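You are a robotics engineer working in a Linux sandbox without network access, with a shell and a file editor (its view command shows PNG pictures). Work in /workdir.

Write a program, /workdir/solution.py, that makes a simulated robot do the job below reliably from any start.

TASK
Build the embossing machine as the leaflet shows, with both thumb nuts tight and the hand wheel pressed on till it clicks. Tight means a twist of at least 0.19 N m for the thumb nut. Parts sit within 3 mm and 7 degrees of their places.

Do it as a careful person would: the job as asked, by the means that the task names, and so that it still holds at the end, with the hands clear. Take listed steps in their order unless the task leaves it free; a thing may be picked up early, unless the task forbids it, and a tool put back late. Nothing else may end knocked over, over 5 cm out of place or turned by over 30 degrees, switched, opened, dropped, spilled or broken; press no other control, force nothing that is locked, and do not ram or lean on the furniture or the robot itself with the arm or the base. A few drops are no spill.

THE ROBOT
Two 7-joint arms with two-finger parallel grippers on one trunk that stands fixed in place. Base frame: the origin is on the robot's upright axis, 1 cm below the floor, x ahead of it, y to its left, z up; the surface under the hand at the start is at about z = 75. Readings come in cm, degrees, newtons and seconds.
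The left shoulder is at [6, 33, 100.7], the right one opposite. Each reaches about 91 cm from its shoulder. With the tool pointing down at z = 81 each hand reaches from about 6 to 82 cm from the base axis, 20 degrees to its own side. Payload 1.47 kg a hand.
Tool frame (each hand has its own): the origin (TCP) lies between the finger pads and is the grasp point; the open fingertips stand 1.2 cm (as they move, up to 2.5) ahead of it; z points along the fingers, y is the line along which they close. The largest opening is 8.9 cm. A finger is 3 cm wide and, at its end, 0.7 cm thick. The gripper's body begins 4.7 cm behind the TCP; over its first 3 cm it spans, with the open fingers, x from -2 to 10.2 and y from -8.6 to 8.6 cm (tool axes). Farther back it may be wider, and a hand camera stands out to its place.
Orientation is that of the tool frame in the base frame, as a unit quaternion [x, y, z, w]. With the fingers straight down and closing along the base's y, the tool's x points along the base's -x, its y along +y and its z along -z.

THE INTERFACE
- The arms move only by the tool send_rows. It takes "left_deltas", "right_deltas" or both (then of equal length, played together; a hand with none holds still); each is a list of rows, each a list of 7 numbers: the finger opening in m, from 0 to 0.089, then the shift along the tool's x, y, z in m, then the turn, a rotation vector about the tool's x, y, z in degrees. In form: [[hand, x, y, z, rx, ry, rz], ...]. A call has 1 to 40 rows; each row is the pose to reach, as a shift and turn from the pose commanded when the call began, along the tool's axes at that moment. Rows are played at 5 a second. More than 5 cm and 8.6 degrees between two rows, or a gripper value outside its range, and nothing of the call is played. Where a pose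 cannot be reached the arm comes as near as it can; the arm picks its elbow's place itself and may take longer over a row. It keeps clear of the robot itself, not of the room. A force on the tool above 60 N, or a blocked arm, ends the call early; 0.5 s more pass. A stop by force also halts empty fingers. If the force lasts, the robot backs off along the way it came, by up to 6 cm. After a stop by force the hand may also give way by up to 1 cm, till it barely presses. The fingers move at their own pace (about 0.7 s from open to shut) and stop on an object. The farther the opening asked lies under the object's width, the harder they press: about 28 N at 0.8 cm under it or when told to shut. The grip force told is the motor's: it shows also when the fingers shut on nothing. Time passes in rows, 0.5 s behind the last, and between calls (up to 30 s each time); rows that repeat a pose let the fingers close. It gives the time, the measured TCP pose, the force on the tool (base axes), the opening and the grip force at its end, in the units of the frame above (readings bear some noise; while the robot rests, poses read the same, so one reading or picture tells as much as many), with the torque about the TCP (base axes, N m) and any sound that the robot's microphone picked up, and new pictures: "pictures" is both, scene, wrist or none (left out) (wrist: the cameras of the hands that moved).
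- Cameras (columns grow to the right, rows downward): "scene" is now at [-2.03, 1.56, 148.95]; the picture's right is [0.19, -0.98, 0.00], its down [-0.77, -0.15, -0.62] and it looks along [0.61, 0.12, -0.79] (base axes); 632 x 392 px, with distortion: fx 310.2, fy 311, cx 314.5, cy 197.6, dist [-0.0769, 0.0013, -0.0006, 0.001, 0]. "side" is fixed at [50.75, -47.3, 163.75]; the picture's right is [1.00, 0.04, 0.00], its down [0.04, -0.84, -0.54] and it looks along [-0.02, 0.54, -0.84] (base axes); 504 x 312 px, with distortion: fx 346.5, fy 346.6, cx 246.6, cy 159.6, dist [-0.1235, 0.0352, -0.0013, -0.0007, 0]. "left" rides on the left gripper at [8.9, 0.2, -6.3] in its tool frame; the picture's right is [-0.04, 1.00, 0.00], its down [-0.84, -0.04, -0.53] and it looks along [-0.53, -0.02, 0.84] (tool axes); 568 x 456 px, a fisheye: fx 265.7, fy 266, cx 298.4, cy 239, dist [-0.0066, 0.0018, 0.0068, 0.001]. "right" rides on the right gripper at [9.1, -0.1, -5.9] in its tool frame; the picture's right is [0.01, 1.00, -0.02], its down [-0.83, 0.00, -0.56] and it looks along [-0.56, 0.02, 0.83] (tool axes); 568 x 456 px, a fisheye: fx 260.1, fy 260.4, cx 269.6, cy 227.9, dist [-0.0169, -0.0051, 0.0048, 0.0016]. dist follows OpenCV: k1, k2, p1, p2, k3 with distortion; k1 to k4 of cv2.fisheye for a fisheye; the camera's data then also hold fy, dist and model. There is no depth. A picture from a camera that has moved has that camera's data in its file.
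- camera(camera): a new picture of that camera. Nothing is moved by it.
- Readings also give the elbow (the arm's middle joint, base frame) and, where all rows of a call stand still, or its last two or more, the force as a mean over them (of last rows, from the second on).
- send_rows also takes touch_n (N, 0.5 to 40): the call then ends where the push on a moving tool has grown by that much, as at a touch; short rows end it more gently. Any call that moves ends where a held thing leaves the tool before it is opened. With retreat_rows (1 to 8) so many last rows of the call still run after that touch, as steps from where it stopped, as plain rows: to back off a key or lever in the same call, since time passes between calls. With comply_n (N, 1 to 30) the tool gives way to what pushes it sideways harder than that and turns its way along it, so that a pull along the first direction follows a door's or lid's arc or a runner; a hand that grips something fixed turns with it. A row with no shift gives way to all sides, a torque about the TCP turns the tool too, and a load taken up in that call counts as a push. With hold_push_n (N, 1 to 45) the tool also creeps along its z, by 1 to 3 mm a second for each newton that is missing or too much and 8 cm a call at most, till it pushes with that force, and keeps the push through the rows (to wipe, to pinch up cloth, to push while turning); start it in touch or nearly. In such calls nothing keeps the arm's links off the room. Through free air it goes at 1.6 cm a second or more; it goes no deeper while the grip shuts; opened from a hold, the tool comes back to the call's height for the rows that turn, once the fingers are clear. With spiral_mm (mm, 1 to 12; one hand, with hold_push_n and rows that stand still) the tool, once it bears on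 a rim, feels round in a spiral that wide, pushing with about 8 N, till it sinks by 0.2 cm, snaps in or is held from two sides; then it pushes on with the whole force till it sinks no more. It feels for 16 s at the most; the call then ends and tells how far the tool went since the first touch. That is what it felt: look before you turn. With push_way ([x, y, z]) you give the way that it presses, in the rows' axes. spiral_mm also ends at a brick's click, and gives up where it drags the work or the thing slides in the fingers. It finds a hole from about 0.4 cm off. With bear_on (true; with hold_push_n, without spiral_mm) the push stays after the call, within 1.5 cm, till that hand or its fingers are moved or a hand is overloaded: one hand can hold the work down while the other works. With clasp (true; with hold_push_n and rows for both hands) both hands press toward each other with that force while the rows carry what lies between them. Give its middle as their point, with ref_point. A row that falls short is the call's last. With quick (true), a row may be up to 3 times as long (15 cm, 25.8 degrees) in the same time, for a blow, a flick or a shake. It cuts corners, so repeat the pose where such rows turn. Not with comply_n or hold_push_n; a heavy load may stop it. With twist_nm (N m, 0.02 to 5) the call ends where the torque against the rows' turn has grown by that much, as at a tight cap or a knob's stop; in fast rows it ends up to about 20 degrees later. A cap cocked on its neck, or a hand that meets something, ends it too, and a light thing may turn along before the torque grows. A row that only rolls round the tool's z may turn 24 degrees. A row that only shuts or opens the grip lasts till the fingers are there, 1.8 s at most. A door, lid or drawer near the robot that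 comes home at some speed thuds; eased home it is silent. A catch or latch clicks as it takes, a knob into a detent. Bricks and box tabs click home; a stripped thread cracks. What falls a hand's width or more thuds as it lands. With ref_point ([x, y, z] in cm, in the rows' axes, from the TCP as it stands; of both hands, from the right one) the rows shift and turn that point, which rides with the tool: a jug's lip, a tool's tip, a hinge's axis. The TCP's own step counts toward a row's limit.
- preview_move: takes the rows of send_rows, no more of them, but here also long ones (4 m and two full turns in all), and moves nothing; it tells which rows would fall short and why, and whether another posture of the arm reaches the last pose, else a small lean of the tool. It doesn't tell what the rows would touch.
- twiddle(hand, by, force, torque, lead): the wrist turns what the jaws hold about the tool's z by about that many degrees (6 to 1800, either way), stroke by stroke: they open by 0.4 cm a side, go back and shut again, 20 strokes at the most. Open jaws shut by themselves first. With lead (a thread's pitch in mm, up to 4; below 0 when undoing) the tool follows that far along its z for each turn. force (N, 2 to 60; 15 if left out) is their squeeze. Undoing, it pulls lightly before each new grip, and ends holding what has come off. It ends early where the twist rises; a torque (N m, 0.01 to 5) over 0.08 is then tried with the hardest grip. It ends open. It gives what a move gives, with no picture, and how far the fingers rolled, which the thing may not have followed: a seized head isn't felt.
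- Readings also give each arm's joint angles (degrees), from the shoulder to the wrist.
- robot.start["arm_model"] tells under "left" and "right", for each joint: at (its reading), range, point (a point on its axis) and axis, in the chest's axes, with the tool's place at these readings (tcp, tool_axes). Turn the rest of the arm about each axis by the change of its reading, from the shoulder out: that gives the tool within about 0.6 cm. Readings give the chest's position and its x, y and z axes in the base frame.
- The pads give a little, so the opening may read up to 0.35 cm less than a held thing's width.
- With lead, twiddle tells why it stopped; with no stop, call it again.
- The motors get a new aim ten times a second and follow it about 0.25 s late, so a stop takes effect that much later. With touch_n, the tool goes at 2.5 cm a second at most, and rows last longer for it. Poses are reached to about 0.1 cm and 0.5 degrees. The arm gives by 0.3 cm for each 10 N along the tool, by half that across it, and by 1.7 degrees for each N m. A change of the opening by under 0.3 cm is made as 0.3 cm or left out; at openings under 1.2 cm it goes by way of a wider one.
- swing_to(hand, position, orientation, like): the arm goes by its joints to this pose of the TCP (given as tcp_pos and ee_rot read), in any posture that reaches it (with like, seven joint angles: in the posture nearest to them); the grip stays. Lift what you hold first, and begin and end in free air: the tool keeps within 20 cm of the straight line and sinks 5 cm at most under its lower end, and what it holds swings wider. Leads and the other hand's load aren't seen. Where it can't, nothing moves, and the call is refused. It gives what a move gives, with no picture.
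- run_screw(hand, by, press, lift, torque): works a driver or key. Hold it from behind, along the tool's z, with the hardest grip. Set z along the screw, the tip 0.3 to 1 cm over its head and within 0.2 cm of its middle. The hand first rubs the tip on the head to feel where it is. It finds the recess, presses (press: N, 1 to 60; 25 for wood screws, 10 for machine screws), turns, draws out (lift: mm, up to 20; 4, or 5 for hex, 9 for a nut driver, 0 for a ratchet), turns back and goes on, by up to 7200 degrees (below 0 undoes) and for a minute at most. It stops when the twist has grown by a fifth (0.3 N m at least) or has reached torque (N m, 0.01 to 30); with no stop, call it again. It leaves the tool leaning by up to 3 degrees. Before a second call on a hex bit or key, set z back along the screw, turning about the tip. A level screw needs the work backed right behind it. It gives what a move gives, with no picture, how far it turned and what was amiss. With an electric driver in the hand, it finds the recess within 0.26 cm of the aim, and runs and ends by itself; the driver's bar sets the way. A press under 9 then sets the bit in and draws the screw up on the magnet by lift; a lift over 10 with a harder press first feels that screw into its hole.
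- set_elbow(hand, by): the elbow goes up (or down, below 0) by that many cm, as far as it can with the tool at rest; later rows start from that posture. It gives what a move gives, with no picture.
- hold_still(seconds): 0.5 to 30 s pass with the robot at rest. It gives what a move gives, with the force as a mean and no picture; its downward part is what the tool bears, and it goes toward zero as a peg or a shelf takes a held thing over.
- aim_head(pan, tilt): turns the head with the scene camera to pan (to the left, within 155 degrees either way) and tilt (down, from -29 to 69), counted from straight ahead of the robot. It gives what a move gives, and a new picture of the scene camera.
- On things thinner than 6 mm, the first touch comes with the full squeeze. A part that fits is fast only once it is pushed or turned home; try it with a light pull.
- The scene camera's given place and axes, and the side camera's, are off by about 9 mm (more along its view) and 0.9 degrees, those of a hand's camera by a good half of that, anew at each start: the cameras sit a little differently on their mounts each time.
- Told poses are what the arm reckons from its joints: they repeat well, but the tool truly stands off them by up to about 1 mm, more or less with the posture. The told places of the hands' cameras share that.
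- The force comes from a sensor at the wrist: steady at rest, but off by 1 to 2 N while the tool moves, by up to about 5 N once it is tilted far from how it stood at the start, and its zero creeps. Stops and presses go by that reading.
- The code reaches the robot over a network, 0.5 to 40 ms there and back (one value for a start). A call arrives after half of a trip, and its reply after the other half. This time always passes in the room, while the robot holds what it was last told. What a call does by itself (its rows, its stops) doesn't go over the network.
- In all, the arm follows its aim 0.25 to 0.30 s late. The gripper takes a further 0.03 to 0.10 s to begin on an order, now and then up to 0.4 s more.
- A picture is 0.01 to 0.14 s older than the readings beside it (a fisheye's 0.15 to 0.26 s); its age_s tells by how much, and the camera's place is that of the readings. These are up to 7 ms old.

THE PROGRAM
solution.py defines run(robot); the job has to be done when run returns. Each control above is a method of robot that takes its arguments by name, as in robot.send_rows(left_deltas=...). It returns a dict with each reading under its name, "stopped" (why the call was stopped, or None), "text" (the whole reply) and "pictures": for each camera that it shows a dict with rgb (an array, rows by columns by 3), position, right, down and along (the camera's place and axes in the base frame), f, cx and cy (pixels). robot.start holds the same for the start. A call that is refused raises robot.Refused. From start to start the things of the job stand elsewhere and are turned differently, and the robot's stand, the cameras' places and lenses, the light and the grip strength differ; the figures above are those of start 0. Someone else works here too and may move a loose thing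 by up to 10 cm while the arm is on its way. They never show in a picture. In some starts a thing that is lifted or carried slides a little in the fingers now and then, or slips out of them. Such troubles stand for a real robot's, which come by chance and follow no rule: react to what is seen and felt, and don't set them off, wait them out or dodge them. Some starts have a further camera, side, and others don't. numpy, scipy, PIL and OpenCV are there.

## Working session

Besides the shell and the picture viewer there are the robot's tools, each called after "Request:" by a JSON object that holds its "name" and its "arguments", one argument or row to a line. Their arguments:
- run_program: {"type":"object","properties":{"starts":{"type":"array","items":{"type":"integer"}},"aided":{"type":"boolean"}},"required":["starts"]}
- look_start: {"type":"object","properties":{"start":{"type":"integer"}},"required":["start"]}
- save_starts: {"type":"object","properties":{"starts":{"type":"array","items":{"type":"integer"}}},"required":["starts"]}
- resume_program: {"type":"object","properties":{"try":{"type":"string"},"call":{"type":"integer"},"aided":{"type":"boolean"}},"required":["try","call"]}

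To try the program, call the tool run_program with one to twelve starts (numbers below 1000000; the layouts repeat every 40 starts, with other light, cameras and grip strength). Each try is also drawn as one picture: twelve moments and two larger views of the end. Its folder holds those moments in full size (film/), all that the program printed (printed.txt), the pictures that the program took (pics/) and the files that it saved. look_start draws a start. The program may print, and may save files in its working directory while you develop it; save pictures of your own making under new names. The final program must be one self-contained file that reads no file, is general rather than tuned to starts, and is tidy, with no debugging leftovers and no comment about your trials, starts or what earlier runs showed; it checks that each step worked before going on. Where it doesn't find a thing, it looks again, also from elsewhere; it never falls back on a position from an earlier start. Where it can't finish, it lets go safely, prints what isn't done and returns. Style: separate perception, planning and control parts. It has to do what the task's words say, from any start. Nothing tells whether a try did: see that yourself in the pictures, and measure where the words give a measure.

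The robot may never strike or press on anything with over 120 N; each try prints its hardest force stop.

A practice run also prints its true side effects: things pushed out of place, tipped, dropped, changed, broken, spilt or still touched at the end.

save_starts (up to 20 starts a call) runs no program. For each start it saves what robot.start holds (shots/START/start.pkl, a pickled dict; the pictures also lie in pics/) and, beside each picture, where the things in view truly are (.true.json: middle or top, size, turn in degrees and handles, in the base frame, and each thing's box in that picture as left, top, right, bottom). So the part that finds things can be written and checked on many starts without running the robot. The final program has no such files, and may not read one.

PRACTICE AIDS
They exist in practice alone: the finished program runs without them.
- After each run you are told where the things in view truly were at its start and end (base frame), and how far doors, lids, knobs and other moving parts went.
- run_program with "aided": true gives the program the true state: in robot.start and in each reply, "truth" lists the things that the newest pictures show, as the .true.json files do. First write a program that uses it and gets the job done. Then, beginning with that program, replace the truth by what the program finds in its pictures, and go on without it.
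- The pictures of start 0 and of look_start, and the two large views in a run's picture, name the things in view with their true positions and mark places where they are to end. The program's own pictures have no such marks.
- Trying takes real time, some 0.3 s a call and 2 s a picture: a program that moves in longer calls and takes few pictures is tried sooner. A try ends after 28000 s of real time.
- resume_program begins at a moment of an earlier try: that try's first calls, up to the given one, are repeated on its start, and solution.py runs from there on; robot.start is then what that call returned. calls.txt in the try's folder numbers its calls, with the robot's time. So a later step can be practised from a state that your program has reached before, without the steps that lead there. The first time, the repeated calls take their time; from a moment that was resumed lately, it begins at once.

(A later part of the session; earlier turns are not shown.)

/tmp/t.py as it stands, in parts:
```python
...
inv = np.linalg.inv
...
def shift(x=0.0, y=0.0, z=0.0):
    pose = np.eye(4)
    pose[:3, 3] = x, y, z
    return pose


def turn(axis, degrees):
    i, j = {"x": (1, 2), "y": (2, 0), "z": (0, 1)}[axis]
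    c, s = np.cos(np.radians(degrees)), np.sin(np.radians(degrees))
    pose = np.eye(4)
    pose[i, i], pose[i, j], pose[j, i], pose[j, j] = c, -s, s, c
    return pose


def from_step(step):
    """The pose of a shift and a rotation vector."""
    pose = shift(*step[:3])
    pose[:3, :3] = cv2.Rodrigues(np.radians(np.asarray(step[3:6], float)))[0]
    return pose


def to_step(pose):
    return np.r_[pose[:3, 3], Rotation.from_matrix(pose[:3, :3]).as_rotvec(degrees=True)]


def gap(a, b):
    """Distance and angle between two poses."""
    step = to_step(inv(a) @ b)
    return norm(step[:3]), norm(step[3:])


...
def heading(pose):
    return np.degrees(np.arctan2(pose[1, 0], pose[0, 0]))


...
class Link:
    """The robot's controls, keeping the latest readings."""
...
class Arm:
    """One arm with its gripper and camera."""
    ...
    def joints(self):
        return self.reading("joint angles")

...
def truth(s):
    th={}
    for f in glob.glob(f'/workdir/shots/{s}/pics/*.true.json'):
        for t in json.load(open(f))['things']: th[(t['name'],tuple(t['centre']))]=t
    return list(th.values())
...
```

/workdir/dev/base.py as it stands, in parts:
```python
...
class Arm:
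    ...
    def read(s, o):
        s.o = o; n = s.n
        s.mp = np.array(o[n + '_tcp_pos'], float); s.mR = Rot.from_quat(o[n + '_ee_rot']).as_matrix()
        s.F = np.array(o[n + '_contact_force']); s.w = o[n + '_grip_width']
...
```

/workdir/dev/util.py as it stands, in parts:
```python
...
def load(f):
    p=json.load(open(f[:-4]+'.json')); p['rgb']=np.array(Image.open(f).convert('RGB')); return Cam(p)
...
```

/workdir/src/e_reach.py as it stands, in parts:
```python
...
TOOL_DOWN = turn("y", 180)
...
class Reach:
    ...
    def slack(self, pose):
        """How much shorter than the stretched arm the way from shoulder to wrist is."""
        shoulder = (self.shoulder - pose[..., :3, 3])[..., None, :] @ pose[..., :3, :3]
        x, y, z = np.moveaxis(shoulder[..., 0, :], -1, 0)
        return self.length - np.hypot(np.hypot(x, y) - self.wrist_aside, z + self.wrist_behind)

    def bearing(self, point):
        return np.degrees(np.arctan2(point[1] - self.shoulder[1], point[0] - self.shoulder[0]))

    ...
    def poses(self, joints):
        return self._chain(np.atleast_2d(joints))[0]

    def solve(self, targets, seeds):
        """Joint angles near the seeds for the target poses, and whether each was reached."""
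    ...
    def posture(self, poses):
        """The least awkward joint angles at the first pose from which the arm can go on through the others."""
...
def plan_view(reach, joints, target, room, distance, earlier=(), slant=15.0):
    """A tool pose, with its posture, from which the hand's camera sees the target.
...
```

```bash
cd /workdir && cat src/e_reach.py src/g_arm.py dev/log.py dev/ex2.py dev/viz.py
```

```text
# =====================================================================================================
# Planning: what the arms can reach, and by which way
# =====================================================================================================

TOOL_DOWN = turn("y", 180)
WIDE_OPEN = 8.9


class Reach:
    """The kinematics of one arm. The third joint, which swivels the elbow, is chosen; the others follow."""

    SWIVELS = (0, 20, -20, 40, -40, 60, -60)
    SOLVED = [0, 1, 3, 4, 5, 6]

    def __init__(self, model, chest):
        self.home = np.array(model["at"])
        self.limits = np.array(model["range"])
        self.points = carry(chest, model["point"])
        self.axes = unit(np.array(model["axis"]) @ chest[:3, :3].T)
        tool = shift(*model["tcp"])
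        tool[:3, :3] = Rotation.from_matrix(np.array(model["tool_axes"]).T).as_matrix()
        self.tool = chest @ tool
        self.shoulder, elbow, wrist = self.points[[0, 3, 5]]
        self.length = norm(elbow - self.shoulder) + norm(wrist - elbow)
        wrist = carry(inv(self.tool), wrist)
        self.wrist_aside, self.wrist_behind = np.hypot(*wrist[:2]), -wrist[2]

    def slack(self, pose):
        """How much shorter than the stretched arm the way from shoulder to wrist is."""
        shoulder = (self.shoulder - pose[..., :3, 3])[..., None, :] @ pose[..., :3, :3]
        x, y, z = np.moveaxis(shoulder[..., 0, :], -1, 0)
        return self.length - np.hypot(np.hypot(x, y) - self.wrist_aside, z + self.wrist_behind)

    def bearing(self, point):
        return np.degrees(np.arctan2(point[1] - self.shoulder[1], point[0] - self.shoulder[0]))

    def _chain(self, joints):
        """Tool poses and Jacobians for rows of joint angles."""
        count = len(joints)
        total, origins, axes = np.tile(np.eye(4), (count, 1, 1)), [], []
        for point, axis, angle in zip(self.points, self.axes, np.radians(joints).T):
            origins.append(total[:, :3, :3] @ point + total[:, :3, 3])
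            axes.append(total[:, :3, :3] @ axis)
            link = np.tile(np.eye(4), (count, 1, 1))
            link[:, :3, :3] = Rotation.from_rotvec(angle[:, None] * axis).as_matrix()
            link[:, :3, 3] = point - link[:, :3, :3] @ point
            total = total @ link
        total, origins, axes = total @ self.tool, np.stack(origins, 1), np.stack(axes, 1)
        return total, np.concatenate([np.cross(axes, total[:, None, :3, 3] - origins), 20 * axes], 2).swapaxes(1, 2)

    def poses(self, joints):
        return self._chain(np.atleast_2d(joints))[0]

    def solve(self, targets, seeds):
        """Joint angles near the seeds for the target poses, and whether each was reached."""
        joints = np.array(seeds, float)
        for _ in range(25):
            poses, jacobians = self._chain(joints)
            off = Rotation.from_matrix(targets[..., :3, :3] @ poses[:, :3, :3].swapaxes(1, 2)).as_rotvec()
            miss = np.hstack([targets[..., :3, 3] - poses[:, :3, 3], 20 * off])
            reached = norm(miss, axis=1) < 0.05
            if reached.all():
                break
            slope = jacobians[:, :, self.SOLVED]
            step = np.linalg.solve(slope.swapaxes(1, 2) @ slope + 0.3 * np.eye(6), slope.swapaxes(1, 2) @ miss[..., None])
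            step = np.degrees(step[..., 0])
            joints[:, self.SOLVED] += step / np.maximum(1, abs(step).max(1, keepdims=True) / 25)
        return joints, reached

    def strain(self, joints):
        """How awkward postures are; infinite near a joint's limit."""
        room = np.minimum(joints - self.limits[:, 0], self.limits[:, 1] - joints).min(1)
        cost = (abs(joints[:, 2]) / 40 + (np.maximum(0, 30 - room) / 14) ** 2
                + (np.maximum(0, 25 - joints[:, 5]) / 12) ** 2 + (np.maximum(0, 55 - joints[:, 3]) / 15) ** 2)
        return np.where((room > 9) & (joints[:, 3] > 33) & (joints[:, 5] > 5), cost, np.inf)

    def posture(self, poses):
        """The least awkward joint angles at the first pose from which the arm can go on through the others."""
        bearing = self.bearing(carry(poses[0], (0, 0, -self.wrist_behind)))
        seeds = np.array([(bearing * self.axes[0, 2] - 0.7 * s, 40, s, 85, 0, 70, 0) for s in self.SWIVELS])
        seeds[:, 6] = [heading(inv(pose) @ poses[0]) * np.sign(self.axes[6] @ self.tool[:3, 2])
                       for pose in self.poses(seeds)]
        first, reached = self.solve(poses[0], seeds)
        joints = first = wrap(first)
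        cost = np.where(reached, self.strain(first), np.inf)
        for pose in poses[1:]:
            if np.isfinite(cost).any():
                joints, reached = self.solve(pose, joints)
                cost = np.maximum(cost, np.where(reached, self.strain(joints), np.inf))
        return first[cost.argmin()], cost.min()

    def raised(self, pose, height):
        """The pose lifted, and drawn toward the shoulder as far as reaching it then needs."""
        pose = shift(z=height) @ pose
        inward = unit(np.r_[(self.shoulder - pose[:3, 3])[:2], 0])
        for _ in range(30):
            if self.slack(pose) < 2.0:
                pose = shift(*inward) @ pose
        return pose


def hand_at(pose, opening):
    return Body("hand", pose, shape=hand_shape(round(opening, 1)))


def clearance(movers, obstacles, floor=-np.inf, enough=3.0):
    """The least distance of the movers from the obstacles and the floor, up to what is enough."""
    least = enough
    for mover in movers:
        probes = mover.probes
        least = min(least, probes[:, 2].min() - floor)
        for obstacle in obstacles:
            close = probes[norm(probes - obstacle.middle, axis=1) < obstacle.radius + max(least, 0) + 3]
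            distances = obstacle.distance(close) if len(close) else np.array([np.inf])
            if distances.min() < max(least, 0) + 3:
                least = min(least, distances.min(), mover.distance(obstacle.probes).min())
    return least


def plan_way(reach, start, start_joints, goal, goal_joints, room):
    """Tool poses from the start to the goal, as low as room(pose), the clearance at a pose, allows."""
    best, ends = None, (min(room(start), 3.0), min(room(goal), 3.0))
    lowest = min(start[2, 3], goal[2, 3])
    for level in lowest + np.array([0, 4, 8, 12, 16, 20, 25]):
        stops = [(start, start_joints), (goal, goal_joints)]
        for pose, joints in list(stops):
            if level > pose[2, 3] + 1:
                above = reach.raised(pose, level - pose[2, 3])
                stops.insert(-1, (above, reach.solve(above, [joints])[0][0]))
        way = []
        for (a, a_joints), (b, b_joints) in zip(stops, stops[1:]):
            shares = np.linspace(0, 1, int(max(abs(b_joints - a_joints).max() / 6, gap(a, b)[0] / 2)) + 2)
            poses = reach.poses(a_joints + shares[:, None] * (b_joints - a_joints))
            way += [pose @ between(inv(poses[0]) @ a, inv(poses[-1]) @ b, share)
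                    for pose, share in zip(poses[1:], shares[1:])]
        spare = min(room(pose) - min(2.9, *(0.7 * end + 0.15 * gap(pose, place)[0] - 0.05
                                            for end, place in zip(ends, (start, goal)))) for pose in way)
        if best is None or spare > best[0]:
            best = spare, way
        if spare >= 0:
            break
    return best[1]


def plan_view(reach, joints, target, room, distance, earlier=(), slant=15.0):
    """A tool pose, with its posture, from which the hand's camera sees the target.

    The line of sight is to be about so long and so slanted, and unlike those from the earlier eyes.
    """
    bearing, options = reach.bearing(target), []
    for spin, lean, aside, farther in itertools.product(range(30, 331, 30), (-15, 0, 15, 30, 45), (5, 18, 32), (0, 3, 7)):
        axes = turn("z", bearing) @ turn("y", -lean) @ turn("z", spin) @ TOOL_DOWN
        sight = (axes @ turn("y", -aside))[:3, 2]
        pose = shift(*(target - (distance + farther) * sight)) @ axes @ shift(-9.0, 0, 6.1)
        alike = max([sight @ unit(target - eye) for eye in earlier], default=0.0)
        cost = (abs(np.degrees(np.arccos(-sight[2])) - slant) / 10 + abs(lean) / 25 + farther / 3 + abs(aside - 22) / 25
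                + abs(spin - 180 - joints[6]) / 150 + max(0.0, 40 - np.degrees(np.arccos(min(alike, 1.0)))) / 8)
        if reach.slack(pose) > 1.0:
            options.append((cost, pose))
    for _, pose in sorted(options, key=lambda option: option[0]):
        if room(pose) > 2.0:
            posture, strain = reach.posture([pose])
            if strain < 3:
                return pose, posture
    return None


# =====================================================================================================
# Control: the arms
# =====================================================================================================

class Trouble(Exception):
    """A step did not go as it should."""


class Link:
    """The robot's controls, keeping the latest readings."""

    def __init__(self, robot):
        self.robot, self.reply = robot, robot.start

    def call(self, control, **arguments):
        try:
            reply = getattr(self.robot, control)(**arguments)
        except self.robot.Refused as refusal:
            raise Trouble(f"{control} was refused: {refusal}") from refusal
        if "left_tcp_pos" in reply:
            self.reply = reply
        return reply


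class Arm:
    """One arm with its gripper and camera."""

    def __init__(self, link, side):
        self.link, self.side = link, side
        chest = shift(*link.reply["chest position"])
        chest[:3, :3] = np.array(link.reply["chest axes"]).T
        self.reach = Reach(link.robot.start["arm_model"][side], chest)
        self.grip = min(self.opening, WIDE_OPEN)
        self.mount_error = np.eye(4)
        self.load = None

    def reading(self, name):
        return np.array(self.link.reply[f"{self.side}_{name}"], float)

    @property
    def pose(self):
        pose = shift(*self.reading("tcp_pos"))
        pose[:3, :3] = Rotation.from_quat(self.reading("ee_rot")).as_matrix()
        return pose

    @property
    def joints(self):
        return self.reading("joint angles")

    @property
    def opening(self):
        return float(self.reading("grip_width"))

    @property
    def force(self):
        return self.reading("mean force" if f"{self.side}_mean force" in self.link.reply else "contact_force")

    def rows(self, poses):
        steps = [to_step(inv(self.pose) @ pose) for pose in poses]
        return [[min(self.grip / 100, 0.089), *(step[:3] / 100).tolist(), *step[3:].tolist()] for step in steps]

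    def send(self, poses, **options):
        return self.link.call("send_rows", **{f"{self.side}_deltas": self.rows(poses)}, **options)

    def follow(self, way, pace=3.0, spin=8.0, rest=0, **options):
        """Moves through the poses, at most so many cm and degrees a row, and rests for some rows."""
        poses = [self.pose]
        for goal in way:
            start, (distance, angle) = poses[-1], gap(poses[-1], goal)
            count = int(max(distance / pace, angle / spin)) + 1
            poses += [between(start, goal, (k + 1) / count) for k in range(count)]
        poses = poses[1:] + poses[-1:] * rest
        for first in range(0, len(poses), 40):
            distance, angle = gap(self.pose, poses[first])
            if distance > 4.9 or angle > max(spin, 8.0) + 0.5:
                break
            if self.send(poses[first:first + 40], **options)["stopped"]:
                break
        return self.link.reply

    def move(self, pose, **options):
        return self.follow([pose], **options)

        self.grip = float(np.clip(opening, 0.0, WIDE_OPEN))
        return self.send([self.pose] * 2)

    def swing(self, pose, posture):
        return self.link.call("swing_to", hand=self.side, position=pose[:3, 3].tolist(), like=posture.tolist(),
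                              orientation=Rotation.from_matrix(pose[:3, :3]).as_quat().tolist())

    def travel(self, pose, posture, room):
        """Goes through free air to the pose, and arrives in about that posture."""
        reply = self.follow(plan_way(self.reach, self.pose, self.joints, pose, posture, room), rest=1)
        distance, angle = gap(self.pose, pose)
        if not reply["stopped"] and (distance > 0.5 or angle > 2 or abs(self.joints - posture)[[2, 6]].max() > 15):
            reply = self.swing(pose, posture)
        distance, angle = gap(self.pose, pose)
        if reply["stopped"] or distance > 1 or angle > 4:
            raise Trouble(f"the {self.side} arm did not arrive: {reply['stopped'] or 'it fell short'}")

    def view_of(self, picture):
        return View(picture, self.pose, self.opening, self.mount_error)

    def look(self):
        return self.view_of(self.link.call("camera", camera=self.side)["pictures"][self.side])


import pickle as _pk, time as _time
np.set_printoptions(precision=2, suppress=True, linewidth=200)
_VIEWS = []
_init = View.__init__
def _logged(self, picture, tool=None, opening=None, mount_error=None):
    _init(self, picture, tool, opening, mount_error)
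    p = dict(picture); p['rgb'] = cv2.imencode('.png', np.asarray(picture['rgb'], np.uint8))[1]
    self.number = len(_VIEWS); _VIEWS.append(0)
    with open('views.pkl', 'ab') as f: _pk.dump(dict(picture=p, tool=tool, opening=opening, err=mount_error, tag=_TAG[0], truth=_TRUTH[0]), f)
View.__init__ = _logged
_TAG = ['']; _TRUTH = [None]; _N = [0]
_call = Link.call
def _lc(self, control, **a):
    _N[0] += 1
    try: r = _call(self, control, **a)
    except Trouble as e:
        with open('log.txt', 'a') as f: f.write(f'#{_N[0]} {e}\n')
        raise
    if r.get('truth'): _TRUTH[0] = r['truth']
    side = a.get('hand') or a.get('camera') or ('left' if 'left_deltas' in a else 'right')
    if control == 'camera': _TAG[0] = side
    with open('log.txt', 'a') as f:
        o = {k: (round(v, 2) if isinstance(v, float) else v) for k, v in a.items() if not k.endswith('deltas') and k not in ('position', 'orientation', 'like', 'hand')}
        f.write(f"#{_N[0]} t={r.get('time')} {control} {side} n={len(a.get(side + '_deltas', []))} {o} ")
        if side + '_tcp_pos' in r and control != 'camera':
            f.write(f"p={r[side + '_tcp_pos']} F={r.get(side + '_mean force', r[side + '_contact_force'])} M={r[side + '_ft_torque']} w={r[side + '_grip_width']}/{r[side + '_grip_force']} q={[round(q) for q in r[side + '_joint angles']]}")
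        if control == 'camera': f.write(f'view {len(_VIEWS)}')
        extra = [l for l in r['text'].split('\n') if not l.startswith(('left_', 'right_', 'chest', 'head pan', 'time', 'left joints', 'right joints', 'pictures'))]
        f.write(f" {extra if extra else ''}\n")
    return r
Link.call = _lc
def note(*a):
    with open('log.txt', 'a') as f: print('>>', *a, file=f)
def run(robot):
    link = Link(robot); arms = {s: Arm(link, s) for s in ('left', 'right')}
    T = list(robot.start['truth'])
    z = min(t['foot_top_z'][0] for t in T)
    for a in arms.values(): _TAG[0] = a.side; a.view_of(robot.start['pictures'][a.side])
    obstacles = []
    def room(pose): return clearance([hand_at(pose, 8.9)], obstacles, z + 13)
    def park(a):
        p = np.array([32, 42 * np.sign(a.reach.shoulder[1]), 104])
        pose = shift(*p) @ turn('z', a.reach.bearing(p) + 180 + np.clip(a.joints[6], -120, 120)) @ TOOL_DOWN
        q, c = a.reach.posture([pose]); note('park', q, c); a.travel(pose, q, room)
    for a in arms.values(): park(a)
    for pan in (np.clip(robot.start['head pan, tilt'][0], -15, 15),):
        r = link.call('aim_head', pan=float(pan), tilt=47.); _TAG[0] = 'scene'; View(r['pictures']['scene']); T += r['truth']
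    T = {t['name']: t for t in T}; print(list(T))
    c = lambda n: np.array(T[n]['centre'][:2] + [z])
    F = c('embosser frame') if 'embosser frame' in T else (c('short roller') + c('hand wheel')) / 2 + [4, 0, 0]
    B = {'left': c('short roller') + [1.5, 0, 0], 'right': c('fittings board') if 'fittings board' in T else c('hand wheel') + [3.5, -5.5, 0]}
    obstacles += [Body('x', shift(*F), shape=Shape([box((-8, 8), (-8, 8), (0, 13))], 1.)), Body('leaflet', shift(max(F[0] + 23, 84), F[1], z) @ turn('z', -90))]
    def room(pose): return clearance([hand_at(pose, 8.9)], obstacles, z + 6)
    for a in arms.values():
        for target, dist, slant, grips in ((F + [0, 0, 4], 22, 30, (8.9, 4, 8.9)), (B[a.side], 24, 18, (8.9, 8.9, 8.9))):
            eyes = []
            for g in grips:
                t0 = _time.process_time()
                pose, q = plan_view(a.reach, a.joints, target, room, dist, eyes, slant)
                a.grip = g; t1 = _time.process_time()
                try: a.travel(pose, q, room)
                except Trouble as e: print(e)
                note('plan', q, 'fk', to_step(inv(a.pose) @ a.reach.poses(a.joints)[0]), 'miss', to_step(inv(pose) @ a.pose), round(t1 - t0, 2), round(_time.process_time() - t1, 2))
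                eyes.append(a.look().eye)
        park(a)
import json,glob,pickle,time,sys
from PIL import Image
np.set_printoptions(precision=3,suppress=True,linewidth=170)
def loadpic(f):
    p=json.load(open(f[:-4]+'.json')); p['rgb']=np.array(Image.open(f).convert('RGB')); return p
def tile(ims,cols):
    h=max(i.shape[0] for i in ims);w=max(i.shape[1] for i in ims)
    W=np.zeros((h*((len(ims)+cols-1)//cols),w*cols,3),np.uint8)
    for k,i in enumerate(ims): W[h*(k//cols):h*(k//cols)+i.shape[0],w*(k%cols):w*(k%cols)+i.shape[1]]=i
    return W
def save(a,f='/workdir/dev/m.png'): Image.fromarray(a).save(f)
def draw(v,bodies,size=450,screens=(),gamma=1.3,focus=None,half=None,dots=True):
    outs=[v.outline(b,screens)[1] for b in bodies]
    if isinstance(focus,str): c=np.array(v.rgb.shape[1::-1])/2; h=c[0]
    elif focus is not None: c=v.pixels(np.asarray(focus,float)); h=half
    else:
        P=outs[0] if len(outs[0]) else np.array([[0,0],[568,456.]]); c=(P.min(0)+P.max(0))/2; h=half or np.ptp(P,axis=0).max()/2+10
    k=size/(2*h); sg=-1 if v.fisheye else 1
    M=np.array([[sg*k,0,size/2-sg*k*c[0]],[0,sg*k,size/2-sg*k*c[1]]])
    im=cv2.warpAffine((255*(v.rgb/255)**(1/gamma)).astype(np.uint8),M,(size,size),flags=cv2.INTER_CUBIC)
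    for n,P in enumerate(outs if dots else []):
        for p in P@M[:,:2].T+M[:,2]:
            if k>1.5: cv2.circle(im,(int(p[0]*16),int(p[1]*16)),14,[(0,255,0),(255,0,0),(0,255,255),(255,255,0)][n%4],-1,cv2.LINE_AA,4)
            elif 0<=p[0]<size-1 and 0<=p[1]<size-1: im[int(p[1]+.5),int(p[0]+.5)]=[(0,255,0),(255,0,0),(0,255,255),(255,255,0)][n%4]
    return im
def truth(s):
    th={}
    for f in glob.glob(f'/workdir/shots/{s}/pics/*.true.json'):
        for t in json.load(open(f))['things']: th[(t['name'],tuple(t['centre']))]=t
    return list(th.values())
```

```bash
cd /workdir && sed -i 's/np.radians(joints).T):/np.radians(joints - self.home).T):/' src/e_reach.py && cat > dev/t1.py <<'EOF'
st=pickle.load(open('/workdir/shots/20/start.pkl','rb'))
class R: start=st
link=Link(R)
print(st['arm_model']['left'])
print(st['arm_model']['right'])
for s in ('left','right'):
    a=Arm(link,s); r=a.reach
    print(s,to_step(inv(a.pose)@r.poses(a.joints)[0]), a.joints, r.axes[0], r.length, r.wrist_aside, r.wrist_behind)
    for p in ([32,42,104],[60,30,80],[60,0,80],[70,-10,85],[78,33,77]):
        p=np.array(p,float); p[1]*=np.sign(r.shoulder[1])
        for spin in (90,180,270):
            pose=shift(*p)@turn('z',r.bearing(p)+spin)@TOOL_DOWN
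            t=time.time(); q,c=r.posture([pose]); print(p,spin,q,round(c,2),round(r.slack(pose),1),round(time.time()-t,3))
EOF
cat src/a_*.py src/b_*.py src/c_*.py src/e_*.py src/g_*.py dev/viz.py dev/t1.py > /tmp/t.py && python /tmp/t.py
```

```text
{'at': [29.08, 12.59, 14.56, 93.36, -3.26, 74.5, -135.84], 'range': [[-175.0, 175.0], [-116.0, 118.0], [-175.0, 175.0], [-3.0, 181.0], [-175.0, 175.0], [-95.0, 178.0], [-175.0, 175.0]], 'point': [[6.0, 33.0, 0.0], [6.0, 33.0, 0.0], [11.58, 29.9, 28.6], [15.27, 26.33, 27.49], [40.73, 2.21, 25.77], [40.73, 2.21, 25.77], [46.17, -3.09, 16.07]], 'axis': [[0.0, 0.0, -1.0], [0.4861, 0.8739, 0.0], [-0.1904, 0.1059, -0.976], [0.6849, 0.7266, -0.0548], [-0.6909, 0.6715, 0.2677], [0.697, 0.7171, 0.0], [0.0004, -0.0003, 1.0]], 'slides': [False, False, False, False, False, False, False], 'tcp': [46.17, -3.08, 1.09], 'tool_axes': [[-1.0, 0.0003, 0.0004], [0.0003, 1.0, 0.0003], [-0.0004, 0.0003, -1.0]]}
{'at': [-68.8, -20.14, 43.15, 124.46, 14.37, 71.05, 147.82], 'range': [[-175.0, 175.0], [-116.0, 118.0], [-175.0, 175.0], [-3.0, 181.0], [-175.0, 175.0], [-95.0, 178.0], [-175.0, 175.0]], 'point': [[6.0, -33.0, 0.0], [6.0, -33.0, 0.0], [2.35, -23.59, 27.51], [7.0, -25.65, 28.83], [37.5, -42.58, 24.83], [37.5, -42.58, 24.83], [43.94, -46.64, 15.13]], 'axis': [[0.0, 0.0, 1.0], [0.9323, 0.3616, 0.0], [-0.1245, 0.321, 0.9389], [0.448, 0.8625, -0.2355], [0.8004, -0.5042, -0.3241], [0.5328, 0.8462, -0.0007], [0.0002, -0.0009, -1.0]], 'slides': [False, False, False, False, False, False, False], 'tcp': [43.94, -46.66, 0.15], 'tool_axes': [[-1.0, 0.0004, -0.0002], [0.0004, 1.0, -0.0009], [0.0002, -0.0009, -1.0]]}
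left [ 0.022 -0.008  0.037 -0.069  0.038  0.061] [  29.1   12.6   14.6   93.4   -3.3   74.5 -135.8] [ 0.  0. -1.] 64.88110852382192 7.600235741316317 24.676233843040492
[ 32.  42. 104.] 90 [-19.115 -40.687   0.    139.636  -0.005  81.057 -90.002] 0.0 30.6 0.008
[ 32.  42. 104.] 180 [-19.139 -40.686   0.    139.636  -0.005  81.056  -0.026] 0.0 30.6 0.008
[ 32.  42. 104.] 270 [-19.14  -40.711   0.    139.65   -0.005  81.067  89.973] 0.0 30.6 0.008
[60. 30. 80.] 90 [  3.164  26.169   0.    111.333  -0.01   42.504 -89.998] 0.0 18.2 0.002
[60. 30. 80.] 180 [  3.151  26.17    0.    111.331  -0.01   42.504  -0.01 ] 0.0 18.2 0.002
[60. 30. 80.] 270 [  3.151  26.152   0.    111.361  -0.01   42.493  89.989] 0.0 18.2 0.002
[60.  0. 80.] 90 [ 31.417  42.213   0.     84.405  -0.007  53.388 -90.001] 0.0 9.1 0.002
[60.  0. 80.] 180 [31.407 42.214  0.    84.403 -0.007 53.389 -0.011] 0.0 9.1 0.002
[60.  0. 80.] 270 [31.406 42.191  0.    84.443 -0.007 53.372 89.988] 0.0 9.1 0.002
[ 70. -10.  85.] 90 [ 33.884  79.526   0.     10.     -0.001  89.79  -90.005] inf -5.2 0.008
[ 70. -10.  85.] 180 [33.876 79.526  0.    10.    -0.001 89.79  -0.014] inf -5.2 0.008
[ 70. -10.  85.] 270 [33.875 79.525  0.    10.    -0.001 89.793 89.986] inf -5.2 0.008
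[78. 33. 77.] 90 [ -0.015  71.442   0.     36.834  -0.003  71.728 -90.003] 1.47 0.5 0.002
[78. 33. 77.] 180 [-0.024 71.446  0.    36.827 -0.003 71.731 -0.013] 1.47 0.5 0.002
[78. 33. 77.] 270 [-0.025 71.356  0.    36.994 -0.003 71.655 89.987] 1.44 0.5 0.002
right [ 0.041  0.076  0.033 -0.163  0.081 -0.014] [-68.8 -20.1  43.2 124.5  14.4  71.1 147.8] [0. 0. 1.] 64.88128614438978 7.6076091470994625 24.684948512503894
[ 32. -42. 104.] 90 [-19.072 -40.702   0.    139.637  -0.002  81.064  89.997] 0.0 30.5 0.008
[ 32. -42. 104.] 180 [-19.091 -40.695   0.    139.633  -0.002  81.061  -0.023] 0.0 30.5 0.007
[ 32. -42. 104.] 270 [-19.084 -40.674   0.    139.621  -0.002  81.052 -90.016] 0.0 30.5 0.008
[ 60. -30.  80.] 90 [  3.193  26.149   0.    111.352  -0.005  42.498  89.998] 0.0 18.2 0.002
[ 60. -30.  80.] 180 [  3.183  26.155   0.    111.343  -0.005  42.502  -0.012] 0.0 18.2 0.002
[ 60. -30.  80.] 270 [  3.187  26.17    0.    111.319  -0.005  42.511 -90.008] 0.0 18.2 0.001
[60. -0. 80.] 90 [31.439 42.19   0.    84.431 -0.005 53.378 89.997] 0.0 9.1 0.002
[60. -0. 80.] 180 [31.431 42.197  0.    84.419 -0.005 53.383 -0.011] 0.0 9.1 0.002
[60. -0. 80.] 270 [ 31.434  42.216   0.     84.386  -0.005  53.397 -90.008] 0.0 9.1 0.002
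[70. 10. 85.] 90 [33.906 79.518  0.    10.    -0.005 89.792 89.996] inf -5.2 0.007
[70. 10. 85.] 180 [33.899 79.519  0.    10.    -0.005 89.791 -0.011] inf -5.2 0.008
[70. 10. 85.] 270 [ 33.902  79.52    0.     10.     -0.005  89.789 -90.009] inf -5.2 0.007
[ 78. -33.  77.] 90 [ 0.013 71.389  0.    36.92  -0.005 71.689 89.997] 1.45 0.5 0.002
[ 78. -33.  77.] 180 [ 0.006 71.416  0.    36.869 -0.005 71.713 -0.011] 1.46 0.5 0.002
[ 78. -33.  77.] 270 [  0.008  71.492   0.     36.73   -0.006  71.776 -90.008] 1.48 0.5 0.002
```

```bash
cd /workdir && python - <<'EOF'
import re
s=open('src/e_reach.py').read()
s=s.replace("""        self.wrist_aside, self.wrist_behind = np.hypot(*wrist[:2]), -wrist[2]
""","""        self.wrist_aside, self.wrist_behind = np.hypot(*wrist[:2]), -wrist[2]
        self.roll_sense = np.sign(self.axes[6] @ self.tool[:3, 2])
""")
s=s.replace("""        seeds[:, 6] = [heading(inv(pose) @ poses[0]) * np.sign(self.axes[6] @ self.tool[:3, 2])
                       for pose in self.poses(seeds)]""","""        seeds[:, 6] = [heading(inv(pose) @ poses[0]) * self.roll_sense for pose in self.poses(seeds)]""")
s=s.replace("abs(spin - 180 - joints[6]) / 150","abs(spin - 180 + reach.roll_sense * joints[6]) / 150")
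open('src/e_reach.py','w').write(s)
s=open('dev/ex2.py').read()
s=s.replace("180 + np.clip(a.joints[6], -120, 120)","180 - a.reach.roll_sense * np.clip(a.joints[6], -120, 120)")
s=s.replace("pose, q = plan_view(a.reach, a.joints, target, room, dist, eyes, slant)","plan = plan_view(a.reach, a.joints, target, room, dist, eyes, slant)\n                if plan is None: print('no view', target); continue\n                pose, q = plan")
open('dev/ex2.py','w').write(s)
EOF
cat > dev/fake.py <<'EOF'
class Fake:
    """kinematics only"""
    class Refused(Exception): pass
    def __init__(self,n):
        self.start=pickle.load(open(f'/workdir/shots/{n}/start.pkl','rb')); self.start['truth']=truth(n)
        self.r=dict(self.start); self.r['stopped']=None; self.r['text']=''
        l=Link(self); self.arms={s:Arm(l,s) for s in ('left','right')}
        self.P={s:a.pose for s,a in self.arms.items()}; self.Q={s:a.joints for s,a in self.arms.items()}; self.low=1e9
    def put(self,s,P,q=None):
        q,ok=self.arms[s].reach.solve(P,[self.Q[s] if q is None else q])
        if not ok[0] or abs(q[0][6])>175: print('UNREACHED',s,P[:3,3],q)
        self.P[s]=P; self.Q[s]=q[0]; self.low=min(self.low,P[2,3])
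        self.r=dict(self.r); self.r[s+'_tcp_pos']=P[:3,3].round(2).tolist(); self.r[s+'_ee_rot']=Rotation.from_matrix(P[:3,:3]).as_quat().tolist(); self.r[s+'_joint angles']=q[0].tolist()
    def send_rows(self,**a):
        for s in ('left','right'):
            P0=self.P[s]
            for row in a.get(s+'_deltas',[]):
                P=P0@from_step(np.r_[np.array(row[1:4])*100,row[4:]]); d,an=gap(self.P[s],P)
                if d>5 or an>8.6: raise self.Refused('row too long')
                self.put(s,P)
        return self.r
    def swing_to(self,hand,position,orientation,like):
        P=shift(*position); P[:3,:3]=Rotation.from_quat(orientation).as_matrix(); self.put(hand,P,like); return self.r
    def camera(self,camera): return self.r
    def aim_head(self,pan,tilt): return self.r
EOF
cat src/a_*.py src/b_*.py src/c_*.py src/e_*.py src/g_*.py dev/log.py dev/ex2.py > solution.py
mkdir -p /tmp/w && cd /tmp/w && rm -f log.txt views.pkl && cat /workdir/solution.py /workdir/dev/viz.py /workdir/dev/fake.py > t.py && echo "
for n in (1,15,3):
    f=Fake(n); run(f); print(n,f.low)" >> t.py && time python t.py && cut -c1-220 log.txt | head -70
```

```text
UNREACHED left [ 38.578  34.782 104.494] [[ 82.819 -69.353 -49.2   127.505 -45.303 103.032 -96.789]]
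UNREACHED left [ 37.78   35.872 104.663] [[  69.014  -58.675  -49.2    130.57   -38.009   92.664 -101.369]]
UNREACHED left [ 36.966  36.898 104.772] [[  56.639  -48.37   -49.2    132.812  -31.518   83.729 -105.942]]
UNREACHED left [ 36.142  37.865 104.816] [[ 93.68  -90.911 -49.2   127.14  -58.398 120.877 -72.232]]
UNREACHED left [ 35.313  38.777 104.794] [[ 67.299 -70.952 -49.2   133.213 -46.404  99.65  -84.572]]
UNREACHED left [ 34.483  39.641 104.702] [[ 73.716 -71.612 -49.2   133.275 -45.006 105.77  -76.249]]
UNREACHED left [ 33.654  40.462 104.54 ] [[ 65.957 -75.604 -49.2   134.539 -48.255 104.186 -74.646]]
UNREACHED left [ 32.826  41.246 104.306] [[ 41.125 -50.604 -49.2   138.188 -32.939  82.326 -89.211]]
UNREACHED left [ 32.  42. 104.] [[ 59.904 -75.604 -49.2   136.644 -47.882 104.146 -68.193]]
UNREACHED left [ 32.  42. 104.] [[ 38.444 -50.604 -49.2   138.995 -33.09   82.413 -85.978]]
['long roller', 'short roller', 'top bridge', 'bearing block', 'feed platform', 'thumb nut', 'hand wheel', 'roller board', 'embosser frame']
1 90.55411623088274
['long roller', 'short roller', 'top bridge', 'bearing block', 'feed platform', 'thumb nut', 'hand wheel', 'fittings board', 'embosser frame', 'roller board']
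15 89.23954172864914
UNREACHED right [ 51.557 -26.404 100.773] [[  95.975  -17.297  -81.2    113.303  -17.033   69.84  -154.237]]
UNREACHED right [ 50.73  -27.783 101.482] [[ 104.72   -42.358  -81.2    111.854  -41.664   77.949 -132.919]]
UNREACHED right [ 49.851 -29.103 102.202] [[  90.018  -17.715  -81.2    116.938  -16.664   63.919 -147.981]]
UNREACHED right [ 48.923 -30.36  102.919] [[  94.27   -38.985  -81.2    116.923  -41.664   68.319 -127.942]]
UNREACHED right [ 47.949 -31.55  103.617] [[  75.497   -9.55   -81.2    122.374  -16.664   47.335 -144.574]]
UNREACHED right [ 46.937 -32.668 104.283] [[  79.138  -28.62   -81.2    120.604  -41.664   55.851 -127.117]]
UNREACHED right [ 45.891 -33.711 104.904] [[  69.445   -8.128  -81.2    121.857  -16.664   44.906 -141.85 ]]
UNREACHED right [ 44.822 -34.676 105.467] [[  74.244  -28.072  -81.2    120.765  -41.664   53.474 -123.059]]
UNREACHED right [ 43.736 -35.563 105.96 ] [[  65.607   -8.974  -81.2    122.2    -16.664   43.77  -137.333]]
UNREACHED right [ 42.644 -36.371 106.374] [[  70.187  -28.404  -81.2    121.528  -41.664   51.832 -118.112]]
UNREACHED right [ 41.555 -37.105 106.699] [[  65.448  -13.856  -81.2    124.669  -14.87    52.565 -132.827]]
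UNREACHED right [ 40.477 -37.768 106.928] [[  71.157  -15.409  -81.2    115.538   -7.752   71.699 -135.741]]
UNREACHED right [ 39.419 -38.367 107.052] [[  69.402  -16.539  -81.2    120.209   -8.043   62.171 -133.05 ]]
UNREACHED right [ 38.388 -38.909 107.068] [[ 71.651 -55.347 -81.2   127.377 -65.195  70.5   -81.491]]
UNREACHED right [ 37.387 -39.405 106.972] [[ 52.306 -30.347 -81.2   135.807 -60.95   42.029 -70.777]]
UNREACHED right [ 36.42  -39.865 106.76 ] [[ 54.422 -55.347 -81.2   135.343 -85.824  60.913 -53.59 ]]
UNREACHED right [ 35.487 -40.301 106.433] [[ 42.884 -30.347 -81.2   139.269 -70.492  37.262 -55.163]]
UNREACHED right [ 34.585 -40.722 105.99 ] [[ 47.198 -55.347 -81.2   139.004 -89.172  59.333 -44.569]]
UNREACHED right [ 33.708 -41.14  105.435] [[ 38.007 -30.347 -81.2   141.832 -74.221  36.819 -45.568]]
UNREACHED right [ 32.85  -41.564 104.77 ] [[ 42.801 -55.347 -81.2   141.705 -89.883  60.248 -37.578]]
UNREACHED right [ 32. -42. 104.] [[ 34.858 -30.347 -81.2   143.818 -75.505  38.366 -38.175]]
UNREACHED right [ 32. -42. 104.] [[ 39.701 -55.347 -81.2   143.58  -90.024  61.012 -33.497]]
['long roller', 'short roller', 'top bridge', 'bearing block', 'feed platform', 'thumb nut', 'hand wheel', 'fittings board', 'roller board', 'embosser frame']
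3 91.02455131562671
>> park [ -19.072  -40.706    0.     139.616    0.002   81.086 -120.011] 0.0
#1 t=0.0 send_rows left n=17 {} p=[32.0, 42.0, 104.0] F=[0.0, 0.0, 0.0] M=[0.0, 0.0, 0.0] w=8.87/0.0 q=[38, -51, -49, 139, -33, 82, -86] ['']
#2 t=0.0 swing_to left n=0 {} p=[32.0, 42.0, 104.0] F=[0.0, 0.0, 0.0] M=[0.0, 0.0, 0.0] w=8.87/0.0 q=[-19, -41, 0, 140, 0, 81, -120] ['']
>> park [-19.139 -40.738   0.    139.623   0.002  81.112 119.994] 0.0
#3 t=0.0 send_rows right n=11 {} p=[32.0, -42.0, 104.0] F=[0.0, 0.0, 0.0] M=[0.0, 0.0, 0.0] w=8.87/0.1 q=[-11, -41, -6, 140, -4, 81, 124] ['']
#4 t=0.0 aim_head right n=0 {'pan': -2.0, 'tilt': 47.0} p=[32.0, -42.0, 104.0] F=[0.0, 0.0, 0.0] M=[0.0, 0.0, 0.0] w=8.87/0.1 q=[-11, -41, -6, 140, -4, 81, 124] ['']
#5 t=0.0 send_rows left n=28 {} p=[69.06, 7.3, 90.56] F=[0.0, 0.0, 0.0] M=[0.0, 0.0, 0.0] w=8.87/0.0 q=[22, 48, 0, 56, 0, 76, -118] ['']
>> plan [  22.192   48.367    0.      55.998    0.001   75.628 -118.071] fk [ 0.003  0.003  0.003  0.001 -0.001 -0.   ] miss [-0.003 -0.002 -0.003 -0.     0.     0.   ] 0.02 0.03
#6 t=0.0 camera left n=0 {'camera': 'left'} view 3 ['']
#7 t=0.0 send_rows left n=2 {} p=[69.05, 7.3, 90.55] F=[0.0, 0.0, 0.0] M=[0.0, 0.0, 0.0] w=8.87/0.0 q=[22, 48, 0, 56, 0, 76, -118] ['']
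>> plan [  22.192   48.367    0.      55.998    0.001   75.628 -118.071] fk [-0.005 -0.004 -0.007  0.001 -0.001 -0.   ] miss [ 0.005  0.004  0.007 -0.     0.     0.   ] 0.02 0.0
#8 t=0.0 camera left n=0 {'camera': 'left'} view 4 ['']
#9 t=0.0 send_rows left n=2 {} p=[69.06, 7.3, 90.56] F=[0.0, 0.0, 0.0] M=[0.0, 0.0, 0.0] w=8.87/0.0 q=[22, 48, 0, 56, 0, 76, -118] ['']
>> plan [  22.192   48.367    0.      55.998    0.001   75.628 -118.071] fk [ 0.003  0.003  0.003  0.001 -0.001 -0.   ] miss [-0.003 -0.002 -0.003 -0.     0.     0.   ] 0.03 0.0
#10 t=0.0 camera left n=0 {'camera': 'left'} view 5 ['']
#11 t=0.0 send_rows left n=23 {} p=[70.55, 40.94, 90.73] F=[0.0, 0.0, 0.0] M=[0.0, 0.0, 0.0] w=8.87/0.0 q=[-7, 39, 0, 71, 0, 70, -121] ['']
>> plan [  -6.997   39.31     0.      71.007    0.001   69.679 -121.217] fk [ 0.019  0.039 -0.001 -0.006  0.004 -0.   ] miss [ 0.004 -0.003 -0.005  0.     0.    -0.   ] 0.02 0.03
#12 t=0.0 camera left n=0 {'camera': 'left'} view 6 ['']
#13 t=0.0 send_rows left n=6 {} p=[69.74, 41.08, 90.72] F=[0.0, 0.0, 0.0] M=[0.0, 0.0, 0.0] w=8.87/0.0 q=[-7, 37, 0, 74, 0, 68, -91] ['']
>> plan [ -7.201  37.348   0.     74.227   0.001  68.421 -91.421] fk [ 0.     0.002 -0.002 -0.001  0.003  0.004] miss [-0.004 -0.001  0.005 -0.    -0.     0.   ] 0.02 0.01
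#14 t=0.0 camera left n=0 {'camera': 'left'} view 7 ['']
#15 t=0.0 send_rows left n=2 {} p=[69.74, 41.07, 90.73] F=[0.0, 0.0, 0.0] M=[0.0, 0.0, 0.0] w=8.87/0.0 q=[-7, 37, 0, 74, 0, 68, -91] ['']
>> plan [ -7.201  37.348   0.     74.227   0.001  68.421 -91.421] fk [-0.01   0.001  0.008 -0.001  0.003  0.004] miss [ 0.005  0.    -0.005 -0.     0.     0.   ] 0.03 0.0
#16 t=0.0 camera left n=0 {'camera': 'left'} view 8 ['']
>> park [-19.071 -40.703   0.    139.614   0.002  81.085 -91.442] 0.0
#17 t=0.0 send_rows left n=22 {} p=[32.0, 42.0, 104.0] F=[0.0, 0.0, 0.0] M=[0.0, 0.0, 0.0] w=8.87/0.0 q=[-19, -41, 0, 140, 0, 81, -91] ['']
#18 t=0.0 send_rows right n=33 {} p=[67.74, 9.1, 92.6] F=[0.0, 0.0, 0.0] M=[0.0, 0.0, 0.0] w=8.87/0.1 q=[37, 50, -6, 54, 5, 61, 120] ['']
>> plan [ 34.386  50.211   0.     54.047  -0.472  60.746 121.749] fk [ 0.001  0.004 -0.004  0.001 -0.001 -0.   ] miss [-0.001 -0.003  0.004  0.    -0.     0.   ] 0.02 0.04
#19 t=0.0 camera right n=0 {'camera': 'right'} view 9 ['']
#20 t=0.0 send_rows right n=2 {} p=[67.73, 9.1, 92.61] F=[0.0, 0.0, 0.0] M=[0.0, 0.0, 0.0] w=8.87/0.1 q=[37, 50, -6, 54, 5, 61, 120] ['']
>> plan [ 34.386  50.211   0.     54.047  -0.472  60.746 121.749] fk [ 0.003 -0.004  0.008  0.001 -0.001 -0.   ] miss [-0.003  0.004 -0.008  0.    -0.     0.   ] 0.02 0.0
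#21 t=0.0 camera right n=0 {'camera': 'right'} view 10 ['']
#22 t=0.0 send_rows right n=2 {} p=[67.74, 9.09, 92.6] F=[0.0, 0.0, 0.0] M=[0.0, 0.0, 0.0] w=8.87/0.1 q=[37, 50, -6, 54, 5, 61, 120] ['']
>> plan [ 34.386  50.211   0.     54.047  -0.472  60.746 121.749] fk [-0.008  0.004 -0.003  0.001 -0.001 -0.   ] miss [ 0.009 -0.003  0.003  0.    -0.     0.   ] 0.03 0.0
#23 t=0.0 camera right n=0 {'camera': 'right'} view 11 ['']
#24 t=0.0 send_rows right n=16 {} p=[72.81, -10.1, 92.1] F=[0.0, 0.0, 0.0] M=[0.0, 0.0, 0.0] w=8.87/0.1 q=[23, 39, -6, 75, 3, 52, 124] ['']
>> plan [ 19.252  38.536   0.     74.64   -1.719  51.892 126.1  ] fk [ 0.013  0.014 -0.003 -0.002  0.005  0.001] miss [-0.005  0.003 -0.004 -0.    -0.    -0.   ] 0.02 0.02
#25 t=0.0 camera right n=0 {'camera': 'right'} view 12 ['']
#26 t=0.0 send_rows right n=2 {} p=[72.81, -10.11, 92.09] F=[0.0, 0.0, 0.0] M=[0.0, 0.0, 0.0] w=8.87/0.1 q=[23, 39, -6, 75, 3, 52, 124] ['']
>> plan [ 19.252  38.536   0.     74.64   -1.719  51.892 126.1  ] fk [ 0.002  0.015 -0.012 -0.002  0.005  0.001] miss [ 0.005  0.002  0.005 -0.    -0.    -0.   ] 0.02 0.0
#27 t=0.0 camera right n=0 {'camera': 'right'} view 13 ['']
#28 t=0.0 send_rows right n=2 {} p=[72.81, -10.1, 92.1] F=[0.0, 0.0, 0.0] M=[0.0, 0.0, 0.0] w=8.87/0.1 q=[23, 39, -6, 75, 3, 52, 124] ['']
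>> plan [ 19.252  38.536   0.     74.64   -1.719  51.892 126.1  ] fk [ 0.013  0.014 -0.003 -0.002  0.005  0.001] miss [-0.005  0.003 -0.004 -0.    -0.    -0.   ] 0.03 0.0
#29 t=0.0 camera right n=0 {'camera': 'right'} view 14 ['']
>> park [-19.139 -40.738   0.    139.623   0.002  81.112 119.994] 0.0
#30 t=0.0 send_rows right n=28 {} p=[32.0, -42.0, 104.0] F=[0.0, 0.0, 0.0] M=[0.0, 0.0, 0.0] w=8.87/0.1 q=[-11, -41, -6, 140, -4, 81, 124] ['']
>> park [ -19.094  -40.734    0.     139.627   -0.002   81.111 -120.007] 0.0
#31 t=0.0 send_rows left n=24 {} p=[32.0, 42.0, 104.0] F=[0.0, 0.0, 0.0] M=[0.0, 0.0, 0.0] w=8.88/0.1 q=[-37, -42, 13, 140, 9, 82, -130] ['']
>> park [-19.092 -40.645   0.    139.574   0.003  81.073 119.999] 0.0
#32 t=0.0 send_rows right n=8 {} p=[32.0, -42.0, 104.0] F=[0.0, 0.0, 0.0] M=[0.0, 0.0, 0.0] w=8.88/0.1 q=[-72, -53, 34, 138, 27, 90, 89] ['']
#33 t=0.0 swing_to right n=0 {} p=[32.0, -42.0, 104.0] F=[0.0, 0.0, 0.0] M=[0.0, 0.0, 0.0] w=8.88/0.1 q=[-19, -41, 0, 140, 0, 81, 120] ['']
#34 t=0.0 aim_head right n=0 {'pan': -15.0, 'tilt': 47.0} p=[32.0, -42.0, 104.0] F=[0.0, 0.0, 0.0] M=[0.0, 0.0, 0.0] w=8.88/0.1 q=[-19, -41, 0, 140, 0, 81, 120] ['']
#35 t=0.0 send_rows left n=34 {} p=[68.29, -9.99, 92.5] F=[0.0, 0.0, 0.0] M=[0.0, 0.0, 0.0] w=8.88/0.1 q=[25, 41, 13, 78, -9, 32, -92] ['']
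>> plan [ 34.124  40.456   0.     77.919   5.537  31.879 -99.783] fk [-0.002 -0.002  0.004  0.    -0.    -0.   ] miss [ 0.002  0.002 -0.004  0.    -0.     0.   ] 0.02 0.04
#36 t=0.0 camera left n=0 {'camera': 'left'} view 18 ['']
#37 t=0.0 send_rows left n=15 {} p=[64.41, -11.35, 92.49] F=[0.0, 0.0, 0.0] M=[0.0, 0.0, 0.0] w=8.88/0.1 q=[30, 46, 13, 62, -10, 58, -28] ['']
>> plan [ 36.998  45.652   0.     62.094   0.907  57.281 -33.372] fk [-0.003  0.004  0.002  0.     0.001 -0.   ] miss [ 0.005 -0.007  0.002 -0.    -0.     0.   ] 0.03 0.02
#38 t=0.0 camera left n=0 {'camera': 'left'} view 19 ['']
#39 t=0.0 send_rows left n=4 {} p=[64.4, -11.35, 92.49] F=[0.0, 0.0, 0.0] M=[0.0, 0.0, 0.0] w=8.88/0.1 q=[30, 46, 13, 62, -10, 58, -28] ['']
>> plan [ 36.998  45.652   0.     62.094   0.907  57.281 -33.372] fk [-0.004  0.002  0.002 -0.    -0.     0.   ] miss [ 0.002  0.002 -0.    -0.    -0.     0.   ] 0.03 0.01
#40 t=0.0 camera left n=0 {'camera': 'left'} view 20 ['']
#41 t=0.0 send_rows left n=16 {} p=[73.56, 7.94, 90.75] F=[0.0, 0.0, 0.0] M=[0.0, 0.0, 0.0] w=8.88/0.1 q=[12, 43, 13, 70, -11, 53, -56] ['']
>> plan [ 20.265  42.704   0.     69.956   0.376  52.347 -61.367] fk [-0.012  0.043 -0.015 -0.016  0.015  0.009] miss [-0.     0.001  0.    -0.     0.     0.   ] 0.02 0.02
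#42 t=0.0 camera left n=0 {'camera': 'left'} view 21 ['']
#43 t=0.0 send_rows left n=6 {} p=[76.58, 3.28, 89.4] F=[0.0, 0.0, 0.0] M=[0.0, 0.0, 0.0] w=8.88/0.1 q=[18, 59, 13, 44, -13, 62, -24] ['']
>> plan [ 22.931  58.509   0.     44.652  -0.447  61.847 -28.352] fk [-0.006 -0.001  0.001  0.001  0.003 -0.   ] miss [ 0.     0.002  0.001  0.    -0.    -0.   ] 0.02 0.01
#44 t=0.0 camera left n=0 {'camera': 'left'} view 22 ['']
#45 t=0.0 send_rows left n=4 {} p=[76.58, 3.29, 89.4] F=[0.0, 0.0, 0.0] M=[0.0, 0.0, 0.0] w=8.88/0.1 q=[18, 59, 13, 44, -13, 62, -24] ['']
>> plan [ 22.931  58.509   0.     44.652  -0.447  61.847 -28.352] fk [ 0.003  0.002  0.001 -0.    -0.     0.   ] miss [-0.007 -0.004 -0.     0.    -0.     0.   ] 0.03 0.0
#46 t=0.0 camera left n=0 {'camera': 'left'} view 23 ['']
real	0m3.574s
user	0m3.451s
sys	0m0.201s
```

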